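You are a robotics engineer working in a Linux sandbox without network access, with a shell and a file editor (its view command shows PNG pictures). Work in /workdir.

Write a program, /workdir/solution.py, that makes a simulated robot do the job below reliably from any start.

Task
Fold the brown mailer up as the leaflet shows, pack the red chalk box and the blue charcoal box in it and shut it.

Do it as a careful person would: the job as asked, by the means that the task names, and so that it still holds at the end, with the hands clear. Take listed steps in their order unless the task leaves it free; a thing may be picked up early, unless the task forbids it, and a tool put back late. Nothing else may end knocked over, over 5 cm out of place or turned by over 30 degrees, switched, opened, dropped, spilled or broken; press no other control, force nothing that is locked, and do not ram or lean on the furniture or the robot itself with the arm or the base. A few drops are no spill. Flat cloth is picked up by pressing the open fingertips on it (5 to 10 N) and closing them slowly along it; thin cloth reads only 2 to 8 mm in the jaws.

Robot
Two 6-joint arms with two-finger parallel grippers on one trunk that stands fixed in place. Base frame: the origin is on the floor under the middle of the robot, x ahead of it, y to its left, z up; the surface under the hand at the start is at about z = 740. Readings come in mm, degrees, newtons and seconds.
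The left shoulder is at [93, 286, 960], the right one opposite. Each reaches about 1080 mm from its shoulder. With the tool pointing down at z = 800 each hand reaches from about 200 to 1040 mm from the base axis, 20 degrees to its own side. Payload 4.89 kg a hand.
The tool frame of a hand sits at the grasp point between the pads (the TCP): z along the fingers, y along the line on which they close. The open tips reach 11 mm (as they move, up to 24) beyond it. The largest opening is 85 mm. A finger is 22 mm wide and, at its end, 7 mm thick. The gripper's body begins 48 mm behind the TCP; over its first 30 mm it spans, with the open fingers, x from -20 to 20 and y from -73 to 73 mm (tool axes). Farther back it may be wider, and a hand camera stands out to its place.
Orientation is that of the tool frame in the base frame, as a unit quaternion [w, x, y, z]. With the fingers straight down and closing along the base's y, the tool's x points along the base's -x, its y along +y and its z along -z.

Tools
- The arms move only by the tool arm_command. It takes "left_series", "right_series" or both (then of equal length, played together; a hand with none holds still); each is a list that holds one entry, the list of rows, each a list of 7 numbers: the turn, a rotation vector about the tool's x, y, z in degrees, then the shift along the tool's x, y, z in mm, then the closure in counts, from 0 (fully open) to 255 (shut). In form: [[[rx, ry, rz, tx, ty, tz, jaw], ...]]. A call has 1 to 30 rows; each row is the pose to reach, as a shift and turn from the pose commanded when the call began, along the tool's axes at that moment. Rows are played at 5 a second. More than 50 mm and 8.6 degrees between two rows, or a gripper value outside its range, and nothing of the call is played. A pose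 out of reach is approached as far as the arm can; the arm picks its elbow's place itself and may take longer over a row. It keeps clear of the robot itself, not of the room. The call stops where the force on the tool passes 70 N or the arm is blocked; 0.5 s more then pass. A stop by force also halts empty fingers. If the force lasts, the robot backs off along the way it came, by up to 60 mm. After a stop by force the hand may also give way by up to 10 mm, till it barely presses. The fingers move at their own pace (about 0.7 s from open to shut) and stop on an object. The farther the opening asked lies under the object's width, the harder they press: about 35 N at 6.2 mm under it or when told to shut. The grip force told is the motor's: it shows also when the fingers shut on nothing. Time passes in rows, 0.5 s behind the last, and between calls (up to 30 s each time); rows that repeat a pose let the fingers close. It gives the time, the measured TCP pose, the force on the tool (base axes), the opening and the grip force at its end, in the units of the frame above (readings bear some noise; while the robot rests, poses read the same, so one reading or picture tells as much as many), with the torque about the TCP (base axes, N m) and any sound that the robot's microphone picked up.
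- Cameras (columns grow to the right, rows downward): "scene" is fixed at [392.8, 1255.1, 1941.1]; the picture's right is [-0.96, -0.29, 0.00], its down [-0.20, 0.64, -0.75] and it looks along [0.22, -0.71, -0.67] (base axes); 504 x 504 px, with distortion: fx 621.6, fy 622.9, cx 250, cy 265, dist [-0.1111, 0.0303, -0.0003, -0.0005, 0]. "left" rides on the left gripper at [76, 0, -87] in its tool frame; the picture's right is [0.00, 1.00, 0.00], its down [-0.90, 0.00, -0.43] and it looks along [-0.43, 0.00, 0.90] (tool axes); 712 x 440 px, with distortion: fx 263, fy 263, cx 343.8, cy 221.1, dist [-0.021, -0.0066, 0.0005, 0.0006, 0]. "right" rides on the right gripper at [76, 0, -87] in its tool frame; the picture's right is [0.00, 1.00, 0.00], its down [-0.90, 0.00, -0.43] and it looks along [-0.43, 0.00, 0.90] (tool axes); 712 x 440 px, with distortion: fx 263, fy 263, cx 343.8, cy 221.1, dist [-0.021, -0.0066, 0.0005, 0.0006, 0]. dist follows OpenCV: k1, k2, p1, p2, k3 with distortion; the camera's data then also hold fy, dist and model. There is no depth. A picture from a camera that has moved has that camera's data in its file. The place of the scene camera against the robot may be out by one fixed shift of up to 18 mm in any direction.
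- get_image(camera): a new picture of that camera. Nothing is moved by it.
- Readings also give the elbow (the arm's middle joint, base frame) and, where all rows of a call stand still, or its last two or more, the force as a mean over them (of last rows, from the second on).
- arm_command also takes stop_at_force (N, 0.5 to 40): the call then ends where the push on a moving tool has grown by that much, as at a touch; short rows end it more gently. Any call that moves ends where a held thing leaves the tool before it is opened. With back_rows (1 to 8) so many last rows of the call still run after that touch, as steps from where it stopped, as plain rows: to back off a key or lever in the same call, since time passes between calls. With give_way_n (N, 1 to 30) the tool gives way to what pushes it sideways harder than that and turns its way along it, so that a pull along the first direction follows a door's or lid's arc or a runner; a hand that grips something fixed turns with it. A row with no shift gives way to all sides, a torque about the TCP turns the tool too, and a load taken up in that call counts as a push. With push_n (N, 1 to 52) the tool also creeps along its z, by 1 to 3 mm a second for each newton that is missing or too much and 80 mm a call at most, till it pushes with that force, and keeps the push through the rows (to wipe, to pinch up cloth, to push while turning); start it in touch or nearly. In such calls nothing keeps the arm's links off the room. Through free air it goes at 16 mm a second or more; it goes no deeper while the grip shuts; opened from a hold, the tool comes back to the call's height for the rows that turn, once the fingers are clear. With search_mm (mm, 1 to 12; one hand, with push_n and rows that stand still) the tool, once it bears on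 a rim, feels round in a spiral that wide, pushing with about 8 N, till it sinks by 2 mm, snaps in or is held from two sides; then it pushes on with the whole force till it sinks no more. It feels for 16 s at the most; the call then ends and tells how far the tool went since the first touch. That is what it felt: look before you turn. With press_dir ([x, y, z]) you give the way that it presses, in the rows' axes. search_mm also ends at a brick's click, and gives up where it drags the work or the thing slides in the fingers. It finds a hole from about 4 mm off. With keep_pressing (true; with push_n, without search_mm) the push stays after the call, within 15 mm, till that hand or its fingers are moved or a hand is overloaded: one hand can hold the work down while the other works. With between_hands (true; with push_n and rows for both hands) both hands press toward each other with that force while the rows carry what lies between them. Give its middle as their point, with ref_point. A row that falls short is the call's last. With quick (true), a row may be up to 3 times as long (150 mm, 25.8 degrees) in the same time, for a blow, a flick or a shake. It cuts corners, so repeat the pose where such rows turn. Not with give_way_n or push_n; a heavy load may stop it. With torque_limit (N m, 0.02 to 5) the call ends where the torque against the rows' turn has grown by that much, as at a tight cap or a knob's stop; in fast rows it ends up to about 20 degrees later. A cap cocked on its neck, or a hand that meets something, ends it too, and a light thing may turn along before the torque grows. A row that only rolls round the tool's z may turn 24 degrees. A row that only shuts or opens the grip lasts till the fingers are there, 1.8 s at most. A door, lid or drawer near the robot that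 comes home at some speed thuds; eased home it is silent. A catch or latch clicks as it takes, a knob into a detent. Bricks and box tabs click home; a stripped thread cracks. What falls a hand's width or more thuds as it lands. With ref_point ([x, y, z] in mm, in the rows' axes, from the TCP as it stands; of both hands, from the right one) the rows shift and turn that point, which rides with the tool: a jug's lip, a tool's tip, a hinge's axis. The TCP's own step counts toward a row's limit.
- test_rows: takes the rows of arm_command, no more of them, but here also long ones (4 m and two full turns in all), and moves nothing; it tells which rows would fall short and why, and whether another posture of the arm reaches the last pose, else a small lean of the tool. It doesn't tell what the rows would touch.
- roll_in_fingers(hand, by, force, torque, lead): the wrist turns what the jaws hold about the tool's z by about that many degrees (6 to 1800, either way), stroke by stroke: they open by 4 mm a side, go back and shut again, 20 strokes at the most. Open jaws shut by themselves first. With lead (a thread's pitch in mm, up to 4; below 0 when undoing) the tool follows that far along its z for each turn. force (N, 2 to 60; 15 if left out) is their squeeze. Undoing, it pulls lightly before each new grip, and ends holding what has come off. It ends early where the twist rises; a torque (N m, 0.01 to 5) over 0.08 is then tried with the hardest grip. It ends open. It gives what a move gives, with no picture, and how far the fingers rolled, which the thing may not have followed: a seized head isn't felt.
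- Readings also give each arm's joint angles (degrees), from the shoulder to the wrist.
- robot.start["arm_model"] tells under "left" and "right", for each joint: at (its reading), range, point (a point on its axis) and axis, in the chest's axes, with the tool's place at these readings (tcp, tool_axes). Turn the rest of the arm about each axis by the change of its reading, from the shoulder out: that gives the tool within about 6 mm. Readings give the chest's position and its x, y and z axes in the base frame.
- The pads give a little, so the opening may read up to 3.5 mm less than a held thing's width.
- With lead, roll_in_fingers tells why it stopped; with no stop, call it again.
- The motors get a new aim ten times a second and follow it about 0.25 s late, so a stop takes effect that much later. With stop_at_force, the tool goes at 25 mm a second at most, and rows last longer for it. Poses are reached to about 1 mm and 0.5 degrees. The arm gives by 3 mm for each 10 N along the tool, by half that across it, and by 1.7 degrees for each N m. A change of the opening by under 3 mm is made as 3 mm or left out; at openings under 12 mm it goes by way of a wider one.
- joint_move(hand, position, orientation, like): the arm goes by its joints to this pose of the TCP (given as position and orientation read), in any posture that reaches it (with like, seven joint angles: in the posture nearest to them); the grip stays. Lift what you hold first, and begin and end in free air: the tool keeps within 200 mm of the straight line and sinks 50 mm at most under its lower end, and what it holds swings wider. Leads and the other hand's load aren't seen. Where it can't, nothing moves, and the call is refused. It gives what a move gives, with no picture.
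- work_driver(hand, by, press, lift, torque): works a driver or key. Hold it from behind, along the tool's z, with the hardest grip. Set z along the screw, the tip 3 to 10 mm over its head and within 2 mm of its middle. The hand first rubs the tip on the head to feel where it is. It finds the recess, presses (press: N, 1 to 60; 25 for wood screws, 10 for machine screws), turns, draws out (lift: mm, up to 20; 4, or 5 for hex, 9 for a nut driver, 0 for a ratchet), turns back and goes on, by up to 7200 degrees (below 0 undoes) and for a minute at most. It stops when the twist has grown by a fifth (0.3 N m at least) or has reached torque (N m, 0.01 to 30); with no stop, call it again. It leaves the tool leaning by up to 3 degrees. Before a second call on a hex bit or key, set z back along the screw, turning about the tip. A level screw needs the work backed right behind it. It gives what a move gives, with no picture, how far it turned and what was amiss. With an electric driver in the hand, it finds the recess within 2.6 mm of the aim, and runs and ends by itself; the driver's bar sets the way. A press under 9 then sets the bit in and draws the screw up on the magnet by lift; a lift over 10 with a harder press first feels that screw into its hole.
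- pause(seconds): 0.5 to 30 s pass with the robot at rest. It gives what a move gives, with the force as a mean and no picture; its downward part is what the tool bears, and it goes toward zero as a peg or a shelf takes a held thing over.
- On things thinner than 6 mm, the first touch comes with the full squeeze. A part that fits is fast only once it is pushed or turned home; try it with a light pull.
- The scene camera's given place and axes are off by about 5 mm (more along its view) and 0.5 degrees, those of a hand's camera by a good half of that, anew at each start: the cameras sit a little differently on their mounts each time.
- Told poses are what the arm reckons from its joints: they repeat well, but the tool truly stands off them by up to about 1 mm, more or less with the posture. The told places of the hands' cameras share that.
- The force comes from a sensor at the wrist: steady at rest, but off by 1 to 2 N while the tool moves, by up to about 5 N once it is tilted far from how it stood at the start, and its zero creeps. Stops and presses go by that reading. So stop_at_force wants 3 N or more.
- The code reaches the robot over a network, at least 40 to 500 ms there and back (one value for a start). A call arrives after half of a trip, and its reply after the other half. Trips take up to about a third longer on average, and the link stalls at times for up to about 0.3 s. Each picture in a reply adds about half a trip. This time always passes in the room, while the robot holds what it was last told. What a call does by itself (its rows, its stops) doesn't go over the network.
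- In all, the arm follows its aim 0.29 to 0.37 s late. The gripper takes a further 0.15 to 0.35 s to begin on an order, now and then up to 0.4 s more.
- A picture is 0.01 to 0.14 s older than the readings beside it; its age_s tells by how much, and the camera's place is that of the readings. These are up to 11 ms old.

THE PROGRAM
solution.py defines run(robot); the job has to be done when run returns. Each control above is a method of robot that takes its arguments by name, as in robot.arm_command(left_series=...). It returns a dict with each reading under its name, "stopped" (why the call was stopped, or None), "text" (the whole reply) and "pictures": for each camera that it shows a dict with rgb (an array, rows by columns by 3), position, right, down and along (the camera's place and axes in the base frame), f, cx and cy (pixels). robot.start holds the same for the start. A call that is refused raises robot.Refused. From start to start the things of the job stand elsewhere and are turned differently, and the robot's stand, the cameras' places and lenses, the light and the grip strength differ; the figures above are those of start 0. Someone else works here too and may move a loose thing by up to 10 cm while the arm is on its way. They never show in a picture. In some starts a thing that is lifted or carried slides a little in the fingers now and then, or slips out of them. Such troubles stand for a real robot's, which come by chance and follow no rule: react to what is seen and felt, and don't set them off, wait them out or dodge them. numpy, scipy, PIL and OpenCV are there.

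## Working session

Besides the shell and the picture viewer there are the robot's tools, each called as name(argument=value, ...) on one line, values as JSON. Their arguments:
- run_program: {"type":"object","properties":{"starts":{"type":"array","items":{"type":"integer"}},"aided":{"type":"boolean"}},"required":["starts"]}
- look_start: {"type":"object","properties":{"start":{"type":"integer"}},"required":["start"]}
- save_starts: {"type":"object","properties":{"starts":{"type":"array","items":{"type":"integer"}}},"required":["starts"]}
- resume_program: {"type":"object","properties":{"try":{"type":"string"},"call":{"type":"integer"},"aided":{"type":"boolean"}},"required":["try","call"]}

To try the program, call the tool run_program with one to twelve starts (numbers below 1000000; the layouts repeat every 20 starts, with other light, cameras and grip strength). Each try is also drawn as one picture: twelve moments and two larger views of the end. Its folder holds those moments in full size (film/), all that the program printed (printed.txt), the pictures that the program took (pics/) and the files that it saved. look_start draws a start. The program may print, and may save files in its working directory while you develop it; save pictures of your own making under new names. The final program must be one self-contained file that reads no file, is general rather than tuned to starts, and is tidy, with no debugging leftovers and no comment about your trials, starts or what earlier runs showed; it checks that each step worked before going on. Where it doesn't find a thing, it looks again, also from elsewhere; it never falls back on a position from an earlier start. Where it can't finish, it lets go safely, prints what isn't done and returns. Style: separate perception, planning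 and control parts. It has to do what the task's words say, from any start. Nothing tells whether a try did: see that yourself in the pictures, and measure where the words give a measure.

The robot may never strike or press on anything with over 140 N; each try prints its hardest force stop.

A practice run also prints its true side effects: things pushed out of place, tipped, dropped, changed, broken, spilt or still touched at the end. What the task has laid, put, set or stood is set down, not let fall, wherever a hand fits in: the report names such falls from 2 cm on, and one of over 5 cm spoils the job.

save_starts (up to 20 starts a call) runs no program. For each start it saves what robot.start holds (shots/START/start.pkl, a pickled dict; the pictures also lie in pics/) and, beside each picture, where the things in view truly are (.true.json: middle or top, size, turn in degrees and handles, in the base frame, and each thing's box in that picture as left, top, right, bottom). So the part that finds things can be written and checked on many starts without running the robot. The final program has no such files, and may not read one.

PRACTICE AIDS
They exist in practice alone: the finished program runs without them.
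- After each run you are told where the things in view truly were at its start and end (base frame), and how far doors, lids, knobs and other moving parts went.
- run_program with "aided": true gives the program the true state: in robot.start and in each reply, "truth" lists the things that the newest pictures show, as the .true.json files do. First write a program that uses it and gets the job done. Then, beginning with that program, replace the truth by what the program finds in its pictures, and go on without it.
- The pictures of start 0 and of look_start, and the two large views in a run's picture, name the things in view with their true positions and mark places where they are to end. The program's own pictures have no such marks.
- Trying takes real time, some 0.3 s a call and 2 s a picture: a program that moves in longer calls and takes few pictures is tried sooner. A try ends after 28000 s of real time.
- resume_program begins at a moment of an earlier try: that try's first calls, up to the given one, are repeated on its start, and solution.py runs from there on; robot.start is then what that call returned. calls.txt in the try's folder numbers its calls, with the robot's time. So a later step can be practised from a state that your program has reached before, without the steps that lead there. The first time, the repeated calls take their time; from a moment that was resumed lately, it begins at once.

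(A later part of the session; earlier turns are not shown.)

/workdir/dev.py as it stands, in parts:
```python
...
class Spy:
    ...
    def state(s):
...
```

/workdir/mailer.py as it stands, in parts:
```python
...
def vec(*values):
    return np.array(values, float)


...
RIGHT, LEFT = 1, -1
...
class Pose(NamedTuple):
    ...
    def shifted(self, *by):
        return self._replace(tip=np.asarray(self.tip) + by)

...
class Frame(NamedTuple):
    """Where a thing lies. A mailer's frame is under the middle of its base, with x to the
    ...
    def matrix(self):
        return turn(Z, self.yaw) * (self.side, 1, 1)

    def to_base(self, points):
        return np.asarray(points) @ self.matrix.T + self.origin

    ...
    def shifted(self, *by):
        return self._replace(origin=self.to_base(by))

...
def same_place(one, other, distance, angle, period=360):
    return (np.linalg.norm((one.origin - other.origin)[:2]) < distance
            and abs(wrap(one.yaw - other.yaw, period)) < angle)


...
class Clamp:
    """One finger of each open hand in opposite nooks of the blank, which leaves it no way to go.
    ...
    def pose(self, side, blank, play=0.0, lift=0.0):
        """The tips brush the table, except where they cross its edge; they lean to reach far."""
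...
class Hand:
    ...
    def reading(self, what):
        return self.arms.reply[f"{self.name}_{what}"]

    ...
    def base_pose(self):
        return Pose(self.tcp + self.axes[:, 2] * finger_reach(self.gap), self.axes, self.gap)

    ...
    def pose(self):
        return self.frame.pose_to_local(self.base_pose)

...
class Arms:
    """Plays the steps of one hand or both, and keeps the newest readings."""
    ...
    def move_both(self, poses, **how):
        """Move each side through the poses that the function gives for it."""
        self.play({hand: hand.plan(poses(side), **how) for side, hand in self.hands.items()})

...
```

```bash
cd /workdir && tail -32 runs/048_start18/log.txt | cut -c1-330
```

```text
#29 t65.6 set_down.grip r:F[ 0.2 -0.2  0.6] w61.2 g0.1 | red=(370,84,8,90,0) 
#30 t67.1 clear_room.set_down r:F[ 0.3 -0.1 -0.2] w61.2 g0.1 |  
#31 t70.0 survey.move_both l:F[-0.1 -0.6 -0.3] w85.1 g0.0 r:F[-0.1 -0.4 -0.6] w85.1 g0.1 |  
#32 tNone clear_room.survey  |  {'camera': 'right'}
#33 tNone clear_room.survey  |  {'camera': 'left'}
#34 t74.5 slide_blank.move_both l:F[ 0.  -0.4  0. ] w85.1 g0.0 r:F[0.5 0.1 0.1] w85.1 g0.1 |  
#35 tNone slide_blank.blank_is_at  |  {'camera': 'right'}
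#36 tNone slide_blank.blank_is_at  |  {'camera': 'left'}
#37 t76.9 slide_blank.move_both l:F[ 0.  -0.3 -0.1] w84.7 g0.0 r:F[0.3 0.  0.9] w85.1 g0.1 |  
     right tcp [ 694.4 -110.4  775.5] goal [ 695.5 -110.   775.2] J [ 13.7  44.5   0.   83.  123.1  85.9 -48.7] T [-0.  0. -0.]
     left tcp [799.7 187.4 774.7] goal [799.8 187.9 775.2] J [  6.9  49.4   0.   76.6 131.4  88.   69. ] T [ 0.1 -0.   0. ]
#38 t78.9 slide_blank.feel_both l:F[-0.1 -0.2  0.2] w85.1 g0.1 r:F[0.9 0.4 0.4] w85.1 g0.0 |  
     right tcp [ 694.4 -110.3  757.3] goal [ 695.5 -110.   756.7] J [ 13.7  46.1   0.   83.4 125.   85.9 -48.7] T [-0.1  0.1  0. ]
     left tcp [799.7 187.3 755.9] goal [799.8 187.9 756.7] J [  6.9  51.    0.   76.8 133.2  88.   69. ] T [ 0.1 -0.   0. ]
#39 t81.1 slide_blank.move_both l:F[-0.8  2.   3.2] w85.1 g1.1 r:F[ 0.4 -0.8  0.2] w85.1 g0.0 | M=(-39,135,2,-28,0) 
     right tcp [689.3 -93.4 756.2] goal [690.5 -93.7 755.2] J [ 15.1  46.5   0.   82.9 125.   85.9 -47.2] T [ 0.   0.1 -0. ]
     left tcp [804.4 171.6 755.4] goal [804.8 171.7 755.2] J [  8.1  52.2   0.   74.3 131.6  88.2  70. ] T [ 0.1  0.2 -0.1]
#40 t88.0 slide_blank.move_both l:F[-0.6  0.6  0.2] w85.1 g0.5 r:F[ 1.1 -1.   0. ] w85.1 g0.8 | M=(0,14,2,0,0) 
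     right tcp [ 636.7 -144.2  755.9] goal [ 637.6 -144.   755.2] J [ 12.9  40.    0.   95.3 129.4  88.5 -77.4] T [-0.1  0.1 -0.1]
     left tcp [613.3 143.8 755.4] goal [614.1 144.  755.6] J [ 14.7  36.2   0.  107.6 149.4  91.9 104.5] T [ 0.1  0.  -0.1]
#41 t89.9 slide_blank.move_both l:F[-0.2  0.7 -0.4] w85.1 g0.2 r:F[ 1.3 -1.4  0.4] w85.1 g0.1 | M=(0,1,2,-1,0) 
     right tcp [ 623.3 -144.3  756. ] goal [ 623.9 -144.   755.2] J [ 13.2  38.8   0.   97.6 130.6  88.5 -77.1] T [-0.   0.1 -0.1]
     left tcp [600.7 144.  755.5] goal [600.4 144.  755.2] J [ 15.1  35.2   0.  109.6 150.4  91.9 104.8] T [ 0.1  0.  -0.1]
#42 t91.4 slide_blank.move_both l:F[ 0.1 -0.3 -0.2] w85.1 g0.0 r:F[0.4 0.  0.3] w85.1 g0.1 | M=(0,1,2,0,0) 
     right tcp [ 628.5 -150.3  757. ] goal [ 629.9 -150.   756.2] J [ 12.5  39.    0.   97.1 130.2  88.5 -77.9] T [ 0.   0.1 -0. ]
     left tcp [593.8 149.6 756.2] goal [594.4 150.  756.2] J [ 14.7  34.4   0.  111.1 151.1  91.8 104.5] T [0.1 0.  0. ]
#43 t93.4 slide_blank.move_both l:F[ 0.1 -0.6 -0.2] w84.7 g0.1 r:F[ 0.1  0.3 -0.1] w85.1 g0.0 |  
     right tcp [ 628.7 -150.7  885.9] goal [ 629.9 -150.   885.2] J [ 12.5  28.2   0.   92.2 114.4  88.5 -77.9] T [-0.1  0.  -0. ]
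     left tcp [594.  149.5 885.1] goal [594.4 150.  885.2] J [ 14.7  21.1   0.  106.8 133.4  91.8 104.5] T [0.1 0.  0. ]
#44 tNone place_blank.blank_is_at  |  {'camera': 'right'}
#45 tNone place_blank.blank_is_at  |  {'camera': 'left'}
END M=(0,1,2,0,0) blue=(-366,226,8,-66,0) red=(370,84,8,90,0)
```

```bash
cd /workdir && cat > t.py <<'E'
import dev,mailer as M,numpy as np
def run(robot):
    spy=dev.Spy(robot); r=robot.start
    print(spy.state())
    for h in('left','right'): print(h,[r[h+'_'+k] for k in('position','orientation','ft_force','torque','width','joint angles')])
    print(r['text'][-400:])
E
```

```text
(no output)
```

resume_program(try="046_start18", call=40, aided=true)

```text
start 18: the program ran to its end; ended at 88 s after 0 calls; force stops 0; side effects: order mailer left front ear is still touched; order mailer right back ear is still touched; order mailer right side is still touched; picture: runs/049_start18/film.png
truly, at the start (base frame, mm): brown mailer middle [748.0, 42.0, 741.0], turned -118.0 degrees; red chalk box middle [719.0, -236.0, 748.0], turned 135.0 degrees; brown mailer inside top [752.0, 40.0, 743.0], turned -118.0 degrees; blue charcoal box middle [838.0, 366.0, 748.0], turned -156.0 degrees; brown mailer left front ear middle [729.0, 174.0, 741.0], turned to -0.0 degrees (shut 90.0, open 0.0); brown mailer right inner wall middle [663.0, -119.0, 741.0], turned to -0.0 degrees (shut 90.0, open 0.0); brown mailer right wall top middle [678.0, -91.0, 741.0], turned to -0.0 degrees (shut 90.0, open 0.0); brown mailer right front ear middle [628.0, -16.0, 741.0], turned to -0.0 degrees (shut 90.0, open 0.0); brown mailer right outer wall middle [693.0, -62.0, 741.0], turned to -0.0 degrees (shut 90.0, open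 0.0); brown mailer left inner wall middle [833.0, 202.0, 741.0], turned to -0.0 degrees (shut 90.0, open 0.0); brown mailer left wall top middle [819.0, 174.0, 741.0], turned to -0.0 degrees (shut 90.0, open 0.0); brown mailer front wall middle [677.0, 79.0, 741.0], turned to 0.0 degrees (shut 90.0, open 0.0); brown mailer left outer wall middle [803.0, 145.0, 741.0], turned to -0.0 degrees (shut 90.0, open 0.0); brown mailer right back ear middle [768.0, -90.0, 741.0], turned to 0.0 degrees (shut 90.0, open 0.0); brown mailer left back ear middle [868.0, 99.0, 741.0], turned to 0.0 degrees (shut 90.0, open 0.0); brown mailer right lid wing middle [843.0, -120.0, 741.0], turned to 0.0 degrees (shut 90.0, open 0.0)
truly, at the end (base frame, mm): brown mailer middle [627.0, 0.0, 742.0], turned -91.0 degrees; red chalk box middle [695.0, -369.0, 748.0], turned 0.0 degrees; brown mailer inside top [631.0, 0.0, 743.0], turned -91.0 degrees; blue charcoal box middle [838.0, 366.0, 748.0], turned -156.0 degrees; brown mailer right wall top middle [626.0, -149.0, 742.0], turned to 0.0 degrees (shut 90.0, open 0.0); brown mailer left wall top middle [629.0, 150.0, 742.0], turned to 0.0 degrees (shut 90.0, open 0.0); brown mailer right outer wall middle [626.0, -117.0, 742.0], turned to -0.0 degrees (shut 90.0, open 0.0); brown mailer left outer wall middle [629.0, 118.0, 742.0], turned to 0.0 degrees (shut 90.0, open 0.0); brown mailer right inner wall middle [625.0, -181.0, 742.0], turned to 0.0 degrees (shut 90.0, open 0.0); brown mailer left inner wall middle [630.0, 182.0, 742.0], turned to 0.0 degrees (shut 90.0, open 0.0); brown mailer left front ear middle [550.0, 109.0, 741.0], turned to -1.0 degrees (shut 90.0, open 0.0); brown mailer right back ear middle [705.0,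 -108.0, 742.0], turned to -0.0 degrees (shut 90.0, open 0.0); brown mailer right front ear middle [547.0, -106.0, 741.0], turned to 0.0 degrees (shut 90.0, open 0.0); brown mailer left back ear middle [708.0, 107.0, 742.0], turned to 0.0 degrees (shut 90.0, open 0.0); brown mailer right lid wing middle [786.0, -99.0, 742.0], turned to 0.0 degrees (shut 90.0, open 0.0); brown mailer front wall middle [547.0, 1.0, 741.0], turned to -0.0 degrees (shut 90.0, open 0.0)
truly, parts that move: brown mailer left front ear turns from 90 (shut) to 0 (open) degrees: -0 at the start, -1.1 to -0 on the way, -1 at the end; brown mailer right inner wall turns from 90 (shut) to 0 (open) degrees: -0 at the start, -0 to -0 on the way, 0 at the end; brown mailer right wall top turns from 90 (shut) to 0 (open) degrees: -0 at the start, -0 to -0 on the way, 0 at the end; brown mailer right front ear turns from 90 (shut) to 0 (open) degrees: -0 at the start, -0 to -0 on the way, 0 at the end; brown mailer right outer wall turns from 90 (shut) to 0 (open) degrees: -0 at the start, -0 to -0 on the way, -0 at the end; brown mailer left inner wall turns from 90 (shut) to 0 (open) degrees: -0 at the start, -0 to -0 on the way, 0 at the end; brown mailer left wall top turns from 90 (shut) to 0 (open) degrees: -0 at the start, -0 to -0 on the way, 0 at the end; brown mailer front wall turns from 90 (shut) to 0 (open) degrees: 0 at the start, 0 to 0 on the way, -0 at the end
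M=(627,0,742,-91,0) blue=(838,366,748,-156,0) lfe=-1 red=(695,-369,748,0,0)
left [[613.5, 145.0, 754.5], [0.037, -0.705, 0.707, -0.035], [-0.6, 1.2, -0.1], [0.1, 0.02, -0.06], 85.1, [14.5, 36.3, 0.0, 107.7, 149.6, 91.6, 104.4]]
right [[637.4, -143.7, 755.5], [0.035, 0.707, -0.706, -0.033], [2.4, -1.9, 2.6], [-0.01, -0.08, -0.13], 85.1, [13.0, 40.0, 0.0, 95.5, 130.2, 88.8, -77.1]]
_torque: [-0.01, -0.08, -0.13]
right_width: 85.1
right_gripper_force: 0.2
right_joint angles: [13.0, 40.0, 0.0, 95.5, 130.2, 88.8, -77.1]
right_elbow: [324.9, -351.9, 1285.9]
left joints allow a turn about the tool's z of: [280.0, -70.0]
right joints allow a turn about the tool's z of: [250.0, -90.0]
chest position: [0.2, -0.0, 960.2]
chest axes: [[1.0, 0.0, 0.0], [0.0, 1.0, 0.0], [0.0, 0.0, 1.0]]
```

resume_program(try="046_start18", call=41, aided=true)

```text
start 18: the program ran to its end; ended at 90 s after 0 calls; force stops 1, the hardest at 109 N; side effects: order mailer left front ear is still touched; order mailer right back ear is still touched; picture: runs/050_start18/film.png
truly, at the start (base frame, mm): brown mailer middle [748.0, 42.0, 741.0], turned -118.0 degrees; red chalk box middle [719.0, -236.0, 748.0], turned 135.0 degrees; brown mailer inside top [752.0, 40.0, 743.0], turned -118.0 degrees; blue charcoal box middle [838.0, 366.0, 748.0], turned -156.0 degrees; brown mailer left front ear middle [729.0, 174.0, 741.0], turned to -0.0 degrees (shut 90.0, open 0.0); brown mailer right inner wall middle [663.0, -119.0, 741.0], turned to -0.0 degrees (shut 90.0, open 0.0); brown mailer right wall top middle [678.0, -91.0, 741.0], turned to -0.0 degrees (shut 90.0, open 0.0); brown mailer right front ear middle [628.0, -16.0, 741.0], turned to -0.0 degrees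 (shut 90.0, open 0.0); brown mailer right outer wall middle [693.0, -62.0, 741.0], turned to -0.0 degrees (shut 90.0, open 0.0); brown mailer left inner wall middle [833.0, 202.0, 741.0], turned to -0.0 degrees (shut 90.0, open 0.0); brown mailer left wall top middle [819.0, 174.0, 741.0], turned to -0.0 degrees (shut 90.0, open 0.0); brown mailer front wall middle [677.0, 79.0, 741.0], turned to 0.0 degrees (shut 90.0, open 0.0); brown mailer left outer wall middle [803.0, 145.0, 741.0], turned to -0.0 degrees (shut 90.0, open 0.0); brown mailer right back ear middle [768.0, -90.0, 741.0], turned to 0.0 degrees (shut 90.0, open 0.0); brown mailer left back ear middle [868.0, 99.0, 741.0], turned to 0.0 degrees (shut 90.0, open 0.0); brown mailer right lid wing middle [843.0, -120.0, 741.0], turned to 0.0 degrees (shut 90.0, open 0.0)
truly, at the end (base frame, mm): brown mailer middle [599.0, 1.0, 742.0], turned -96.0 degrees; red chalk box middle [695.0, -369.0, 748.0], turned 0.0 degrees; brown mailer inside top [603.0, 0.0, 743.0], turned -96.0 degrees; blue charcoal box middle [838.0, 366.0, 748.0], turned -156.0 degrees; brown mailer left wall top middle [614.0, 150.0, 742.0], turned to -0.1 degrees (shut 90.0, open 0.0); brown mailer left outer wall middle [610.0, 118.0, 742.0], turned to 0.0 degrees (shut 90.0, open 0.0); brown mailer left inner wall middle [617.0, 181.0, 742.0], turned to 0.2 degrees (shut 90.0, open 0.0); brown mailer right wall top middle [584.0, -148.0, 742.0], turned to 1.0 degrees (shut 90.0, open 0.0); brown mailer right outer wall middle [587.0, -116.0, 742.0], turned to 0.1 degrees (shut 90.0, open 0.0); brown mailer right back ear middle [667.0, -114.0, 742.0], turned to -0.2 degrees (shut 90.0, open 0.0); brown mailer right inner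 wall middle [580.0, -180.0, 743.0], turned to 1.0 degrees (shut 90.0, open 0.0); brown mailer left front ear middle [531.0, 116.0, 739.0], turned to -5.6 degrees (shut 90.0, open 0.0); brown mailer left back ear middle [688.0, 100.0, 742.0], turned to 1.3 degrees (shut 90.0, open 0.0); brown mailer right front ear middle [509.0, -98.0, 741.0], turned to -0.0 degrees (shut 90.0, open 0.0); brown mailer right lid wing middle [748.0, -113.0, 742.0], turned to 0.6 degrees (shut 90.0, open 0.0); brown mailer back wall middle [679.0, -7.0, 742.0], turned to -0.3 degrees (shut 90.0, open 0.0)
truly, parts that move: brown mailer left front ear turns from 90 (shut) to 0 (open) degrees: -0 at the start, -5.6 to -0 on the way, -5.6 at the end; brown mailer right inner wall turns from 90 (shut) to 0 (open) degrees: -0 at the start, -0 to 1 on the way, 1 at the end; brown mailer right wall top turns from 90 (shut) to 0 (open) degrees: -0 at the start, -0 to 1 on the way, 1 at the end; brown mailer right front ear turns from 90 (shut) to 0 (open) degrees: -0 at the start, -0 to -0 on the way, -0 at the end; brown mailer right outer wall turns from 90 (shut) to 0 (open) degrees: -0 at the start, -0 to 0.1 on the way, 0.1 at the end; brown mailer left inner wall turns from 90 (shut) to 0 (open) degrees: -0 at the start, -0 to 0.2 on the way, 0.2 at the end; brown mailer left wall top turns from 90 (shut) to 0 (open) degrees: -0 at the start, -0.1 to -0 on the way, -0.1 at the end; brown mailer front wall turns from 90 (shut) to 0 (open) degrees: 0 at the start, 0 to 0 on the way, -0 at the end
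M=(599,1,742,-96,0) blue=(838,366,748,-156,0) lbe=1 lfe=-5 red=(695,-369,748,0,0) rin=1 rtop=1 rwing=1
left [[599.2, 145.7, 755.1], [0.038, -0.704, 0.708, -0.029], [0.0, -0.6, 0.7], [0.06, 0.06, 0.01], 85.1, [15.0, 35.2, 0.0, 109.5, 149.8, 92.0, 104.5]]
right [[622.6, -145.4, 755.6], [0.033, 0.708, -0.705, -0.032], [-1.2, 1.5, 3.8], [0.03, -0.14, 0.04], 86.1, [13.3, 38.6, 0.0, 98.3, 131.8, 88.9, -77.0]]
's z of: [280.0, -70.0]
right joints allow a turn about the tool's z of: [250.0, -90.0]
chest position: [-0.0, -0.1, 960.2]
chest axes: [[1.0, 0.0, 0.0002], [0.0, 1.0, 0.0002], [-0.0002, -0.0002, 1.0]]
stops so far: 1, the hardest at 109 N
stopped in row 5 (left hand): the force on the tool passed its limit at 109 N (the readings are from after the stop); the commanded pose is now the measured one
```

```bash
cd /workdir && cat > t.py <<'E'
import dev,mailer as M,numpy as np
def run(robot):
    spy=dev.Spy(robot); a=M.Arms(spy)
    def show():
        T=spy.T
        print(np.round(T['brown mailer']['centre'],1),T['brown mailer']['yaw'],{k:T[k]['now'] for k in('left front ear','left outer wall','front wall') if k in T},*[(np.array(h.reading('position')),h.force,h.width) for h in a.hands.values()])
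    show()
    try:
        for k in range(7):
            a.move_both(lambda s:[a.hands[s].base_pose.shifted(-2,0,0)],base=True); show()
        for k in range(3):
            a.move_both(lambda s:[a.hands[s].base_pose],base=True,dwell=4); show()
    except M.Unfinished as e: print(e); show()
E
```

```text
(no output)
```

resume_program(try="046_start18", call=40, aided=true)

```text
start 18: the program ran to its end; ended at 101 s after 10 calls; force stops 0; side effects: order mailer left front ear is still touched; order mailer right back ear is still touched; order mailer right side is still touched; picture: runs/051_start18/film.png
truly, at the start (base frame, mm): brown mailer middle [748.0, 42.0, 741.0], turned -118.0 degrees; red chalk box middle [719.0, -236.0, 748.0], turned 135.0 degrees; brown mailer inside top [752.0, 40.0, 743.0], turned -118.0 degrees; blue charcoal box middle [838.0, 366.0, 748.0], turned -156.0 degrees; brown mailer left front ear middle [729.0, 174.0, 741.0], turned to -0.0 degrees (shut 90.0, open 0.0); brown mailer right inner wall middle [663.0, -119.0, 741.0], turned to -0.0 degrees (shut 90.0, open 0.0); brown mailer right wall top middle [678.0, -91.0, 741.0], turned to -0.0 degrees (shut 90.0, open 0.0); brown mailer right front ear middle [628.0, -16.0, 741.0], turned to -0.0 degrees (shut 90.0, open 0.0); brown mailer right outer wall middle [693.0, -62.0, 741.0], turned to -0.0 degrees (shut 90.0, open 0.0); brown mailer left inner wall middle [833.0, 202.0, 741.0], turned to -0.0 degrees (shut 90.0, open 0.0); brown mailer left wall top middle [819.0, 174.0, 741.0], turned to -0.0 degrees (shut 90.0, open 0.0); brown mailer front wall middle [677.0, 79.0, 741.0], turned to 0.0 degrees (shut 90.0, open 0.0); brown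 mailer left outer wall middle [803.0, 145.0, 741.0], turned to -0.0 degrees (shut 90.0, open 0.0); brown mailer right back ear middle [768.0, -90.0, 741.0], turned to 0.0 degrees (shut 90.0, open 0.0); brown mailer left back ear middle [868.0, 99.0, 741.0], turned to 0.0 degrees (shut 90.0, open 0.0); brown mailer right lid wing middle [843.0, -120.0, 741.0], turned to 0.0 degrees (shut 90.0, open 0.0)
truly, at the end (base frame, mm): brown mailer middle [613.0, 0.0, 742.0], turned -91.0 degrees; red chalk box middle [695.0, -369.0, 748.0], turned 0.0 degrees; brown mailer inside top [617.0, 0.0, 743.0], turned -91.0 degrees; blue charcoal box middle [838.0, 366.0, 748.0], turned -156.0 degrees; brown mailer right wall top middle [611.0, -150.0, 742.0], turned to 0.0 degrees (shut 90.0, open 0.0); brown mailer left wall top middle [616.0, 150.0, 742.0], turned to 0.0 degrees (shut 90.0, open 0.0); brown mailer right outer wall middle [612.0, -117.0, 742.0], turned to -0.0 degrees (shut 90.0, open 0.0); brown mailer left outer wall middle [615.0, 118.0, 742.0], turned to 0.0 degrees (shut 90.0, open 0.0); brown mailer right inner wall middle [611.0, -181.0, 742.0], turned to 0.0 degrees (shut 90.0, open 0.0); brown mailer left inner wall middle [616.0, 181.0, 742.0], turned to 0.0 degrees (shut 90.0, open 0.0); brown mailer left front ear middle [536.0, 109.0, 741.0], turned to -0.4 degrees (shut 90.0, open 0.0); brown mailer right back ear middle [691.0, -108.0, 741.0], turned to -0.0 degrees (shut 90.0, open 0.0); brown mailer right front ear middle [533.0, -106.0, 741.0], turned to 0.0 degrees (shut 90.0, open 0.0); brown mailer left back ear middle [694.0, 106.0, 742.0], turned to 0.0 degrees (shut 90.0, open 0.0); brown mailer right lid wing middle [772.0, -100.0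, 742.0], turned to 0.0 degrees (shut 90.0, open 0.0); brown mailer front wall middle [533.0, 1.0, 741.0], turned to -0.0 degrees (shut 90.0, open 0.0)
truly, parts that move: brown mailer left front ear turns from 90 (shut) to 0 (open) degrees: -0 at the start, -1.1 to -0 on the way, -0.4 at the end; brown mailer right inner wall turns from 90 (shut) to 0 (open) degrees: -0 at the start, -0 to -0 on the way, 0 at the end; brown mailer right wall top turns from 90 (shut) to 0 (open) degrees: -0 at the start, -0 to -0 on the way, 0 at the end; brown mailer right front ear turns from 90 (shut) to 0 (open) degrees: -0 at the start, -0 to -0 on the way, 0 at the end; brown mailer right outer wall turns from 90 (shut) to 0 (open) degrees: -0 at the start, -0 to -0 on the way, -0 at the end; brown mailer left inner wall turns from 90 (shut) to 0 (open) degrees: -0 at the start, -0 to -0 on the way, 0 at the end; brown mailer left wall top turns from 90 (shut) to 0 (open) degrees: -0 at the start, -0 to -0 on the way, 0 at the end; brown mailer front wall turns from 90 (shut) to 0 (open) degrees: 0 at the start, 0 to 0 on the way, -0 at the end
[627.   0. 742.] -91.0 {'left front ear': -1.1, 'left outer wall': 0.0, 'front wall': -0.0} (array([ 637.4, -143.7,  755.5]), array([ 2.4, -1.9,  2.6]), 85.1) (array([613.5, 145. , 754.5]), array([-0.6,  1.2, -0.1]), 85.1)
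[626.   0. 742.] -91.0 {'left front ear': -0.9, 'left outer wall': 0.0, 'front wall': -0.0} (array([ 635.1, -143.9,  755.4]), array([ 2.5, -1.4,  3.1]), 85.1) (array([612.4, 144.9, 754.6]), array([-0.7,  1.7,  0.3]), 85.1)
[623.   0. 742.] -91.0 {'left front ear': -0.8, 'left outer wall': 0.0, 'front wall': -0.0} (array([ 633.4, -144. ,  755.4]), array([ 2.7, -1.6,  3.4]), 85.1) (array([609.7, 144.6, 754.6]), array([-0.7,  1.6, -0.1]), 85.1)
[622.   0. 742.] -91.0 {'left front ear': -0.7, 'left outer wall': 0.0, 'front wall': -0.0} (array([ 631.5, -144.3,  755.3]), array([ 3. , -1. ,  3.5]), 85.1) (array([608.3, 144.6, 755. ]), array([-0.3,  0.9, -0.1]), 85.1)
[620.   0. 742.] -91.0 {'left front ear': -0.5, 'left outer wall': 0.0, 'front wall': -0.0} (array([ 629.3, -144.1,  755.2]), array([ 3.1, -1.9,  3.5]), 85.1) (array([606.6, 144.5, 755. ]), array([-0.2,  0.6,  0. ]), 85.1)
[617.   0. 742.] -91.0 {'left front ear': -0.4, 'left outer wall': 0.0, 'front wall': -0.0} (array([ 627. , -144. ,  755.4]), array([ 2.8, -0.9,  3.1]), 85.1) (array([604.2, 145. , 755.1]), array([-0.1, -0.1,  0.1]), 85.1)
[615.   0. 742.] -91.0 {'left front ear': -0.5, 'left outer wall': 0.0, 'front wall': -0.0} (array([ 624.9, -144.1,  755.4]), array([ 2. , -1.3,  3.4]), 85.1) (array([601.8, 144.4, 755. ]), array([-0.6,  0.6, -0.4]), 85.1)
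[614.   0. 742.] -91.0 {'left front ear': -0.4, 'left outer wall': 0.0, 'front wall': -0.0} (array([ 623. , -144.4,  755.4]), array([ 3.2, -1.8,  2.7]), 85.1) (array([600.5, 144.5, 755.2]), array([-1.2,  1.9, -0.3]), 85.1)
[613.   0. 742.] -91.0 {'left front ear': -0.4, 'left outer wall': 0.0, 'front wall': -0.0} (array([ 622.9, -144.3,  755.4]), array([ 2.8, -1.9,  3. ]), 85.1) (array([600.5, 144.7, 755.2]), array([-0.5,  0.7,  0.1]), 85.1)
[613.   0. 742.] -91.0 {'left front ear': -0.4, 'left outer wall': 0.0, 'front wall': -0.0} (array([ 622.9, -144.3,  755.4]), array([ 2.4, -1.7,  3.2]), 85.1) (array([600.5, 144.7, 755.2]), array([-0.5,  1. , -0.1]), 85.1)
[613.   0. 742.] -91.0 {'left front ear': -0.4, 'left outer wall': 0.0, 'front wall': -0.0} (array([ 622.8, -144.3,  755.4]), array([ 2.5, -2. ,  3.3]), 85.1) (array([600.5, 144.7, 755.2]), array([-0.5,  0.9, -0.1]), 85.1)
```

```bash
cd /workdir && cat > t.py <<'E'
import dev,mailer as M,numpy as np
from mailer import *
def run(robot):
    spy=dev.Spy(robot); a=M.Arms(spy); rng=np.random.default_rng(1)
    work=Frame(vec(612,0,740.38),-89.98); cl=Clamp([Frame(vec(748,42,740.38),-118),Frame(vec(700,0,740.38),-104),work],work)
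    def show(*x):
        T=spy.T
        print(*x,np.round(T['brown mailer']['centre'],1),T['brown mailer']['yaw'],[T[k]['now'] for k in('left front ear','left outer wall') if k in T],*[(np.array(h.reading('position')),h.force) for h in a.hands.values()])
    def truth():
        x=spy.T['brown mailer']; return Frame(vec(*x['centre'][:2],740.38),x['yaw'])
    for i in range(50):
        off=vec(*rng.uniform(-1.2,1.2,2),rng.uniform(-1,1.5))*(i>0)
        at=lambda fs,play=0,lift=0:(lambda s:[cl.pose(s,f,play,lift).shifted(*off*(s==LEFT)) for f in fs])
        try:
            if i: a.move_both(at([work.shifted(0,y,0) for y in(6.9,13.8)]),base=True)
            a.move_both(at([work.shifted(0,y,0) for y in(6.9,0)]),base=True,dwell=3)
            if abs(spy.T['left front ear']['now'])>1.5 or not same_place(truth(),work,4,2.5) or i<2: show(i,off)
        except Unfinished as e:
            show('STOP',i,off,str(e)[50:110]); off=off*0
            a.move_both(lambda s:[a.hands[s].base_pose.shifted(0,0,30)],base=True,dwell=2); f=truth()
            a.move_both(at([f],12,20),base=True); a.move_both(lambda s:at([f],12)(s)+at([f])(s),base=True,speed=4)
            a.move_both(at([work]),base=True,speed=5)
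E
```

```text
(no output)
```

resume_program(try="046_start18", call=40, aided=true)

```text
start 18: the program ran to its end; ended at 249 s after 102 calls; force stops 1, the hardest at 128 N; side effects: order mailer left front ear is still touched; order mailer right back ear is still touched; order mailer left side is still touched; picture: runs/052_start18/film.png
truly, at the start (base frame, mm): brown mailer middle [748.0, 42.0, 741.0], turned -118.0 degrees; red chalk box middle [719.0, -236.0, 748.0], turned 135.0 degrees; brown mailer inside top [752.0, 40.0, 743.0], turned -118.0 degrees; blue charcoal box middle [838.0, 366.0, 748.0], turned -156.0 degrees; brown mailer left front ear middle [729.0, 174.0, 741.0], turned to -0.0 degrees (shut 90.0, open 0.0); brown mailer right inner wall middle [663.0, -119.0, 741.0], turned to -0.0 degrees (shut 90.0, open 0.0); brown mailer right wall top middle [678.0, -91.0, 741.0], turned to -0.0 degrees (shut 90.0, open 0.0); brown mailer right front ear middle [628.0, -16.0, 741.0], turned to -0.0 degrees (shut 90.0, open 0.0); brown mailer right outer wall middle [693.0, -62.0, 741.0], turned to -0.0 degrees (shut 90.0, open 0.0); brown mailer left inner wall middle [833.0, 202.0, 741.0], turned to -0.0 degrees (shut 90.0, open 0.0); brown mailer left wall top middle [819.0, 174.0, 741.0], turned to -0.0 degrees (shut 90.0, open 0.0); brown mailer front wall middle [677.0, 79.0, 741.0], turned to 0.0 degrees (shut 90.0, open 0.0); brown mailer left outer wall middle [803.0, 145.0, 741.0], turned to -0.0 degrees (shut 90.0, open 0.0); brown mailer right back ear middle [768.0, -90.0, 741.0], turned to 0.0 degrees (shut 90.0, open 0.0); brown mailer left back ear middle [868.0, 99.0, 741.0], turned to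 0.0 degrees (shut 90.0, open 0.0); brown mailer right lid wing middle [843.0, -120.0, 741.0], turned to 0.0 degrees (shut 90.0, open 0.0)
truly, at the end (base frame, mm): brown mailer middle [604.0, 0.0, 743.0], turned -92.0 degrees; red chalk box middle [695.0, -369.0, 748.0], turned 0.0 degrees; brown mailer inside top [608.0, 0.0, 745.0], turned -92.0 degrees; blue charcoal box middle [838.0, 366.0, 748.0], turned -156.0 degrees; brown mailer left wall top middle [609.0, 150.0, 745.0], turned to 1.1 degrees (shut 90.0, open 0.0); brown mailer right wall top middle [598.0, -150.0, 744.0], turned to 1.0 degrees (shut 90.0, open 0.0); brown mailer left outer wall middle [608.0, 117.0, 744.0], turned to 0.8 degrees (shut 90.0, open 0.0); brown mailer right outer wall middle [599.0, -118.0, 744.0], turned to 0.8 degrees (shut 90.0, open 0.0); brown mailer left inner wall middle [610.0, 181.0, 746.0], turned to 1.1 degrees (shut 90.0, open 0.0); brown mailer right inner wall middle [597.0, -181.0, 745.0], turned to 1.0 degrees (shut 90.0, open 0.0); brown mailer right back ear middle [679.0, -110.0, 744.0], turned to 5.3 degrees (shut 90.0, open 0.0); brown mailer left front ear middle [528.0, 110.0, 746.0], turned to -1.1 degrees (shut 90.0, open 0.0); brown mailer left back ear middle [686.0, 104.0, 742.0], turned to 0.0 degrees (shut 90.0, open 0.0); brown mailer right front ear middle [521.0, -105.0, 746.0], turned to -0.0 degrees (shut 90.0, open 0.0); brown mailer right lid wing middle [760.0, -104.0, 744.0], turned to 0.7 degrees (shut 90.0, open 0.0); brown mailer back wall middle [684.0, -3.0, 742.0], turned to 2.8 degrees (shut 90.0, open 0.0)
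truly, parts that move: brown mailer left front ear turns from 90 (shut) to 0 (open) degrees: -0 at the start, -7.2 to 1.8 on the way, -1.1 at the end; brown mailer right inner wall turns from 90 (shut) to 0 (open) degrees: -0 at the start, -0 to 1 on the way, 1 at the end; brown mailer right wall top turns from 90 (shut) to 0 (open) degrees: -0 at the start, -0 to 1 on the way, 1 at the end; brown mailer right front ear turns from 90 (shut) to 0 (open) degrees: -0 at the start, -0 to -0 on the way, -0 at the end; brown mailer right outer wall turns from 90 (shut) to 0 (open) degrees: -0 at the start, -0.6 to 0.8 on the way, 0.8 at the end; brown mailer left inner wall turns from 90 (shut) to 0 (open) degrees: -0 at the start, -0 to 1.3 on the way, 1.1 at the end; brown mailer left wall top turns from 90 (shut) to 0 (open) degrees: -0 at the start, -0 to 1.3 on the way, 1.1 at the end; brown mailer front wall turns from 90 (shut) to 0 (open) degrees: 0 at the start, 0 to 1.8 on the way, 0.4 at the end
0 [ 0.  0. -0.] [614.  -1. 742.] -91.0 [0.4, 0.0] (array([ 623.8, -145. ,  756.1]), array([ 2.3, -1.5,  2.4])) (array([600.9, 143.8, 756.1]), array([-0.6,  1.3, -0.1]))
STOP 1 [ 1.1 -0.5  0.1] the force on the tool passed its limit at 128 N (the reading [599.   6. 745.] -94.0 [-7.2, -0.4] (array([ 625. , -148.2,  757.4]), array([ 0.8,  0. , -0.1])) (array([597.6, 150.7, 753.7]), array([-0.1, -0.9, -0.7]))
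2 [ 0.8 -0.2  0.4] [611.   1. 745.] -90.0 [-4.5, 2.2] (array([ 624.3, -143.8,  756. ]), array([0.6, 0.1, 0. ])) (array([600.5, 143.7, 755.6]), array([ 0.2, -0.8, -0.2]))
3 [-1.1  0.6  0.3] [610.   2. 745.] -90.0 [-4.5, 2.2] (array([ 624.1, -143.7,  756. ]), array([ 0.8,  0.2, -0.1])) (array([599.2, 144.9, 755.5]), array([ 0.3, -0.2, -0.1]))
28 [ 0.8 -1.   1.1] [614.  -1. 742.] -91.0 [1.8, 0.0] (array([ 624.5, -144.6,  755.9]), array([ 2.1, -2.2,  0. ])) (array([599.2, 143.1, 756.4]), array([-0.5,  2.3, -0.4]))
49 [ 0.6  0.1 -0.6] [604.   0. 743.] -92.0 [-1.1, 0.8] (array([ 624.9, -145.5,  756.1]), array([ 1.9, -4.1,  0.6])) (array([598.2, 145. , 754.5]), array([-2. ,  4.3, -0.1]))
```

```bash
cd /workdir && cat > stress.py <<'E'
import dev,mailer as M,numpy as np,collections
from mailer import *
def stress(robot,cases,n,Cl=None,seed=1,back=0):
    """cases: name -> f(rng) giving the left finger's offset (x_m inward, y_m inward, up)"""
    spy=dev.Spy(robot); a=M.Arms(spy); rng=np.random.default_rng(seed)
    work=Frame(vec(612,0,740.38),-89.98); cl=(Cl or Clamp)([Frame(vec(748,42,740.38),-118),Frame(vec(700,0,740.38),-104),work],work)
    work=work.shifted(0,back,0)
    def truth():
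        x=spy.T['brown mailer']; return Frame(vec(*x['centre'][:2],740.38),x['yaw'])
    def reseat():
        a.move_both(lambda s:[a.hands[s].base_pose.shifted(0,0,30)],base=True,dwell=2); f=truth()
        at=lambda fs,play=0,lift=0:(lambda s:[cl.pose(s,f,play,lift) for f in fs])
        a.move_both(at([f],12,20),base=True); a.move_both(lambda s:at([f],12)(s)+at([f],1)(s),base=True,speed=4)
        a.move_both(at([work],1),base=True,speed=5)
    for name,f in cases.items():
        stops=[]; jumps=0; F=[]
        for i in range(n):
            o=vec(*f(rng)); off=work.matrix@o
            at=lambda fs:(lambda s:[cl.pose(s,f).shifted(*off*(s==LEFT)) for f in fs])
            try:
                a.move_both(at([work.shifted(0,y,0) for y in(6.9,13.8,6.9,0)]),base=True,dwell=2)
                F.append(np.linalg.norm(a.hands[LEFT].force))
                if spy.T['brown mailer']['centre'][2]>742.5 or not same_place(truth(),work,6,3.5): jumps+=1; reseat()
            except Unfinished as e:
                stops.append((o.round(1).tolist(),str(e).split('limit at ')[-1][:5],str(e).split('(')[2][:5]))
                try: reseat()
                except Unfinished as e: print('stop in reseat',str(e)[40:110])
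        print(name,'stops',stops,'jumps',jumps,'F',np.round(np.percentile(F,[50,100]),1))
E
cat > t.py <<'E'
import stress
def run(robot):
    u=lambda r,a,b:r.uniform(a,b)
    stress.stress(robot,{'both':lambda r:(u(r,.5,2),u(r,.5,2),u(r,-1,1)),'x only':lambda r:(u(r,.5,2),u(r,-4,-3),u(r,-1,1)),'y only':lambda r:(u(r,-4,-3),u(r,.5,2),u(r,-1,1)),'loose':lambda r:(u(r,-3,-2),u(r,-3,-2),u(r,-1,1))},50)
E
```

```text
(no output)
```

resume_program(try="046_start18", call=40, aided=true)

```text
start 18: the program ran to its end; ended at 1435 s after 756 calls; force stops 0; side effects: order mailer left side is still touched; picture: runs/053_start18/film.png
truly, at the start (base frame, mm): brown mailer middle [748.0, 42.0, 741.0], turned -118.0 degrees; red chalk box middle [719.0, -236.0, 748.0], turned 135.0 degrees; brown mailer inside top [752.0, 40.0, 743.0], turned -118.0 degrees; blue charcoal box middle [838.0, 366.0, 748.0], turned -156.0 degrees; brown mailer left front ear middle [729.0, 174.0, 741.0], turned to -0.0 degrees (shut 90.0, open 0.0); brown mailer right inner wall middle [663.0, -119.0, 741.0], turned to -0.0 degrees (shut 90.0, open 0.0); brown mailer right wall top middle [678.0, -91.0, 741.0], turned to -0.0 degrees (shut 90.0, open 0.0); brown mailer right front ear middle [628.0, -16.0, 741.0], turned to -0.0 degrees (shut 90.0, open 0.0); brown mailer right outer wall middle [693.0, -62.0, 741.0], turned to -0.0 degrees (shut 90.0, open 0.0); brown mailer left inner wall middle [833.0, 202.0, 741.0], turned to -0.0 degrees (shut 90.0, open 0.0); brown mailer left wall top middle [819.0, 174.0, 741.0], turned to -0.0 degrees (shut 90.0, open 0.0); brown mailer front wall middle [677.0, 79.0, 741.0], turned to 0.0 degrees (shut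 90.0, open 0.0); brown mailer left outer wall middle [803.0, 145.0, 741.0], turned to -0.0 degrees (shut 90.0, open 0.0); brown mailer right back ear middle [768.0, -90.0, 741.0], turned to 0.0 degrees (shut 90.0, open 0.0); brown mailer left back ear middle [868.0, 99.0, 741.0], turned to 0.0 degrees (shut 90.0, open 0.0); brown mailer right lid wing middle [843.0, -120.0, 741.0], turned to 0.0 degrees (shut 90.0, open 0.0)
truly, at the end (base frame, mm): brown mailer middle [597.0, -4.0, 742.0], turned -90.0 degrees; red chalk box middle [695.0, -369.0, 748.0], turned 0.0 degrees; brown mailer inside top [601.0, -4.0, 743.0], turned -90.0 degrees; blue charcoal box middle [838.0, 366.0, 748.0], turned -156.0 degrees; brown mailer left wall top middle [596.0, 146.0, 742.0], turned to 0.0 degrees (shut 90.0, open 0.0); brown mailer left outer wall middle [596.0, 113.0, 742.0], turned to 0.1 degrees (shut 90.0, open 0.0); brown mailer left inner wall middle [596.0, 177.0, 742.0], turned to -0.0 degrees (shut 90.0, open 0.0); brown mailer right wall top middle [597.0, -154.0, 742.0], turned to 0.8 degrees (shut 90.0, open 0.0); brown mailer right back ear middle [676.0, -110.0, 750.0], turned to 17.4 degrees (shut 90.0, open 0.0); brown mailer right outer wall middle [597.0, -122.0, 742.0], turned to 0.0 degrees (shut 90.0, open 0.0); brown mailer right inner wall middle [597.0, -185.0, 742.0], turned to 0.8 degrees (shut 90.0, open 0.0); brown mailer left front ear middle [517.0, 103.0, 739.0], turned to 0.2 degrees (shut 90.0, open 0.0); brown mailer left back ear middle [675.0, 104.0, 743.0], turned to -0.1 degrees (shut 90.0, open 0.0); brown mailer right lid wing middle [757.0, -102.0, 743.0], turned to 0.7 degrees (shut 90.0, open 0.0); brown mailer right front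 ear middle [518.0, -112.0, 739.0], turned to -0.1 degrees (shut 90.0, open 0.0); brown mailer back wall middle [677.0, -4.0, 743.0], turned to -1.4 degrees (shut 90.0, open 0.0)
truly, parts that move: brown mailer left front ear turns from 90 (shut) to 0 (open) degrees: -0 at the start, -3.2 to 2.1 on the way, 0.2 at the end; brown mailer right inner wall turns from 90 (shut) to 0 (open) degrees: -0 at the start, -0 to 1.4 on the way, 0.8 at the end; brown mailer right wall top turns from 90 (shut) to 0 (open) degrees: -0 at the start, -0 to 1.4 on the way, 0.8 at the end; brown mailer right front ear turns from 90 (shut) to 0 (open) degrees: -0 at the start, -0.1 to -0 on the way, -0.1 at the end; brown mailer right outer wall turns from 90 (shut) to 0 (open) degrees: -0 at the start, -0.2 to 1.7 on the way, 0 at the end; brown mailer left inner wall turns from 90 (shut) to 0 (open) degrees: -0 at the start, -3.6 to -0 on the way, -0 at the end; brown mailer left wall top turns from 90 (shut) to 0 (open) degrees: -0 at the start, -3.6 to 1.9 on the way, 0 at the end; brown mailer front wall turns from 90 (shut) to 0 (open) degrees: 0 at the start, -0.1 to 0.2 on the way, 0.2 at the end
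both stops [] jumps 1 F [2.  3.8]
x only stops [] jumps 38 F [ 2.5 10.8]
y only stops [] jumps 50 F [0.6 1.2]
loose stops [] jumps 50 F [0.5 1. ]
```

```bash
cd /workdir
cat > stress.py <<'E'
import dev,mailer as M,numpy as np,collections
from mailer import *
def stress(robot,cases,n,seed=1):
    """cases: (back, yaw) of the end frame"""
    spy=dev.Spy(robot); a=M.Arms(spy); rng=np.random.default_rng(seed)
    w0=Frame(vec(612,0,740.38),-89.98); cl=Clamp([Frame(vec(748,42,740.38),-118),Frame(vec(700,0,740.38),-104),w0],w0)
    def truth():
        x=spy.T['brown mailer']; return Frame(vec(*x['centre'][:2],740.38),x['yaw'])
    def tell(): x=spy.T['brown mailer']; return (*[int(v) for v in x['centre']],int(x['yaw']))
    at=lambda fs,play=0,lift=0:(lambda s:[cl.pose(s,f,play,lift) for f in fs])
    def reseat(work):
        a.move_both(lambda s:[a.hands[s].base_pose.shifted(0,0,30)],base=True,dwell=2); f=truth()
        a.move_both(at([f],12,20),base=True); a.move_both(lambda s:at([f],12)(s)+at([f])(s),base=True,speed=4)
        a.move_both(at([work]),base=True,speed=5)
    for back,yaw in cases:
        work=Frame(w0.to_base((0,back,0)),w0.yaw+yaw); ev=[]
        a.move_both(at([work.shifted(0,7,0)]),base=True,speed=4)
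        for i in range(n):
            w=Frame(work.to_base((0,rng.uniform(-1,1),0)),work.yaw+rng.uniform(-.4,.4))
            try:
                a.move_both(at([w.shifted(0,y,0) for y in(3,6,3,0)]),base=True,dwell=2)
                if spy.T['brown mailer']['centre'][2]>742.5 or not same_place(truth(),w,5,3): ev.append(('jump',i,tell())); reseat(work)
            except Unfinished as e:
                ev.append(('STOP',i,str(e).split('limit at ')[-1][:3],str(e).split('(')[2][:1],tell()))
                try: reseat(work)
                except Unfinished as e: ev.append('stop in reseat')
        print((back,yaw),len(ev),ev[:5])
E
cat > t.py <<'E'
import stress
def run(robot):
    stress.stress(robot,[(20,0),(10,0),(5,0),(0,0),(-4,0),(-8,0),(-12,0),(0,-2),(0,2)],25)
E
```

```text
(no output)
```

resume_program(try="046_start18", call=40, aided=true)

```text
start 18: the program ran to its end; ended at 575 s after 238 calls; force stops 1, the hardest at 78 N; side effects: order mailer left front ear is still touched; order mailer right back ear is still touched; order mailer right side is still touched; picture: runs/054_start18/film.png
truly, at the start (base frame, mm): brown mailer middle [748.0, 42.0, 741.0], turned -118.0 degrees; red chalk box middle [719.0, -236.0, 748.0], turned 135.0 degrees; brown mailer inside top [752.0, 40.0, 743.0], turned -118.0 degrees; blue charcoal box middle [838.0, 366.0, 748.0], turned -156.0 degrees; brown mailer left front ear middle [729.0, 174.0, 741.0], turned to -0.0 degrees (shut 90.0, open 0.0); brown mailer right inner wall middle [663.0, -119.0, 741.0], turned to -0.0 degrees (shut 90.0, open 0.0); brown mailer right wall top middle [678.0, -91.0, 741.0], turned to -0.0 degrees (shut 90.0, open 0.0); brown mailer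 right front ear middle [628.0, -16.0, 741.0], turned to -0.0 degrees (shut 90.0, open 0.0); brown mailer right outer wall middle [693.0, -62.0, 741.0], turned to -0.0 degrees (shut 90.0, open 0.0); brown mailer left inner wall middle [833.0, 202.0, 741.0], turned to -0.0 degrees (shut 90.0, open 0.0); brown mailer left wall top middle [819.0, 174.0, 741.0], turned to -0.0 degrees (shut 90.0, open 0.0); brown mailer front wall middle [677.0, 79.0, 741.0], turned to 0.0 degrees (shut 90.0, open 0.0); brown mailer left outer wall middle [803.0, 145.0, 741.0], turned to -0.0 degrees (shut 90.0, open 0.0); brown mailer right back ear middle [768.0, -90.0, 741.0], turned to 0.0 degrees (shut 90.0, open 0.0); brown mailer left back ear middle [868.0, 99.0, 741.0], turned to 0.0 degrees (shut 90.0, open 0.0); brown mailer right lid wing middle [843.0, -120.0, 741.0], turned to 0.0 degrees (shut 90.0, open 0.0)
truly, at the end (base frame, mm): brown mailer middle [615.0, 0.0, 742.0], turned -89.0 degrees; red chalk box middle [695.0, -369.0, 748.0], turned 0.0 degrees; brown mailer inside top [619.0, 0.0, 743.0], turned -89.0 degrees; blue charcoal box middle [838.0, 366.0, 748.0], turned -156.0 degrees; brown mailer right wall top middle [619.0, -150.0, 742.0], turned to 0.0 degrees (shut 90.0, open 0.0); brown mailer left wall top middle [611.0, 150.0, 742.0], turned to 0.5 degrees (shut 90.0, open 0.0); brown mailer right outer wall middle [618.0, -118.0, 742.0], turned to -0.0 degrees (shut 90.0, open 0.0); brown mailer left outer wall middle [612.0, 117.0, 742.0], turned to 0.0 degrees (shut 90.0, open 0.0); brown mailer right inner wall middle [619.0, -181.0, 742.0], turned to -0.0 degrees (shut 90.0, open 0.0); brown mailer left inner wall middle [610.0, 181.0, 742.0],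 turned to 0.8 degrees (shut 90.0, open 0.0); brown mailer left front ear middle [533.0, 105.0, 741.0], turned to -0.1 degrees (shut 90.0, open 0.0); brown mailer right back ear middle [697.0, -106.0, 742.0], turned to -0.1 degrees (shut 90.0, open 0.0); brown mailer right front ear middle [538.0, -110.0, 741.0], turned to -0.1 degrees (shut 90.0, open 0.0); brown mailer left back ear middle [691.0, 109.0, 742.0], turned to -0.0 degrees (shut 90.0, open 0.0); brown mailer right lid wing middle [777.0, -94.0, 743.0], turned to -0.1 degrees (shut 90.0, open 0.0); brown mailer front wall middle [535.0, -2.0, 741.0], turned to -0.2 degrees (shut 90.0, open 0.0)
truly, parts that move: brown mailer left front ear turns from 90 (shut) to 0 (open) degrees: -0 at the start, -1.2 to 1.8 on the way, -0.1 at the end; brown mailer right inner wall turns from 90 (shut) to 0 (open) degrees: -0 at the start, -0.1 to -0 on the way, -0 at the end; brown mailer right wall top turns from 90 (shut) to 0 (open) degrees: -0 at the start, -0.2 to -0 on the way, 0 at the end; brown mailer right front ear turns from 90 (shut) to 0 (open) degrees: -0 at the start, -0.1 to -0 on the way, -0.1 at the end; brown mailer right outer wall turns from 90 (shut) to 0 (open) degrees: -0 at the start, -0 to 0.7 on the way, -0 at the end; brown mailer left inner wall turns from 90 (shut) to 0 (open) degrees: -0 at the start, -0 to 0.8 on the way, 0.8 at the end; brown mailer left wall top turns from 90 (shut) to 0 (open) degrees: -0 at the start, -0 to 0.5 on the way, 0.5 at the end; brown mailer front wall turns from 90 (shut) to 0 (open) degrees: 0 at the start, -0.2 to 0 on the way, -0.2 at the end
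(20, 0) 0 []
(10, 0) 0 []
(5, 0) 0 []
(0, 0) 1 [('STOP', 12, '78 ', 'l', (579, 1, 740, -102))]
(-4, 0) 0 []
(-8, 0) 0 []
(-12, 0) 0 []
(0, -2) 0 []
(0, 2) 0 []
```

```bash
cd /workdir && cat > t.py <<'E'
import stress
def run(robot):
    stress.stress(robot,[(0,0),(2,-0.5),(6,0),(12,0),(-6,0)],130,seed=5)
E
```

```text
(no output)
```

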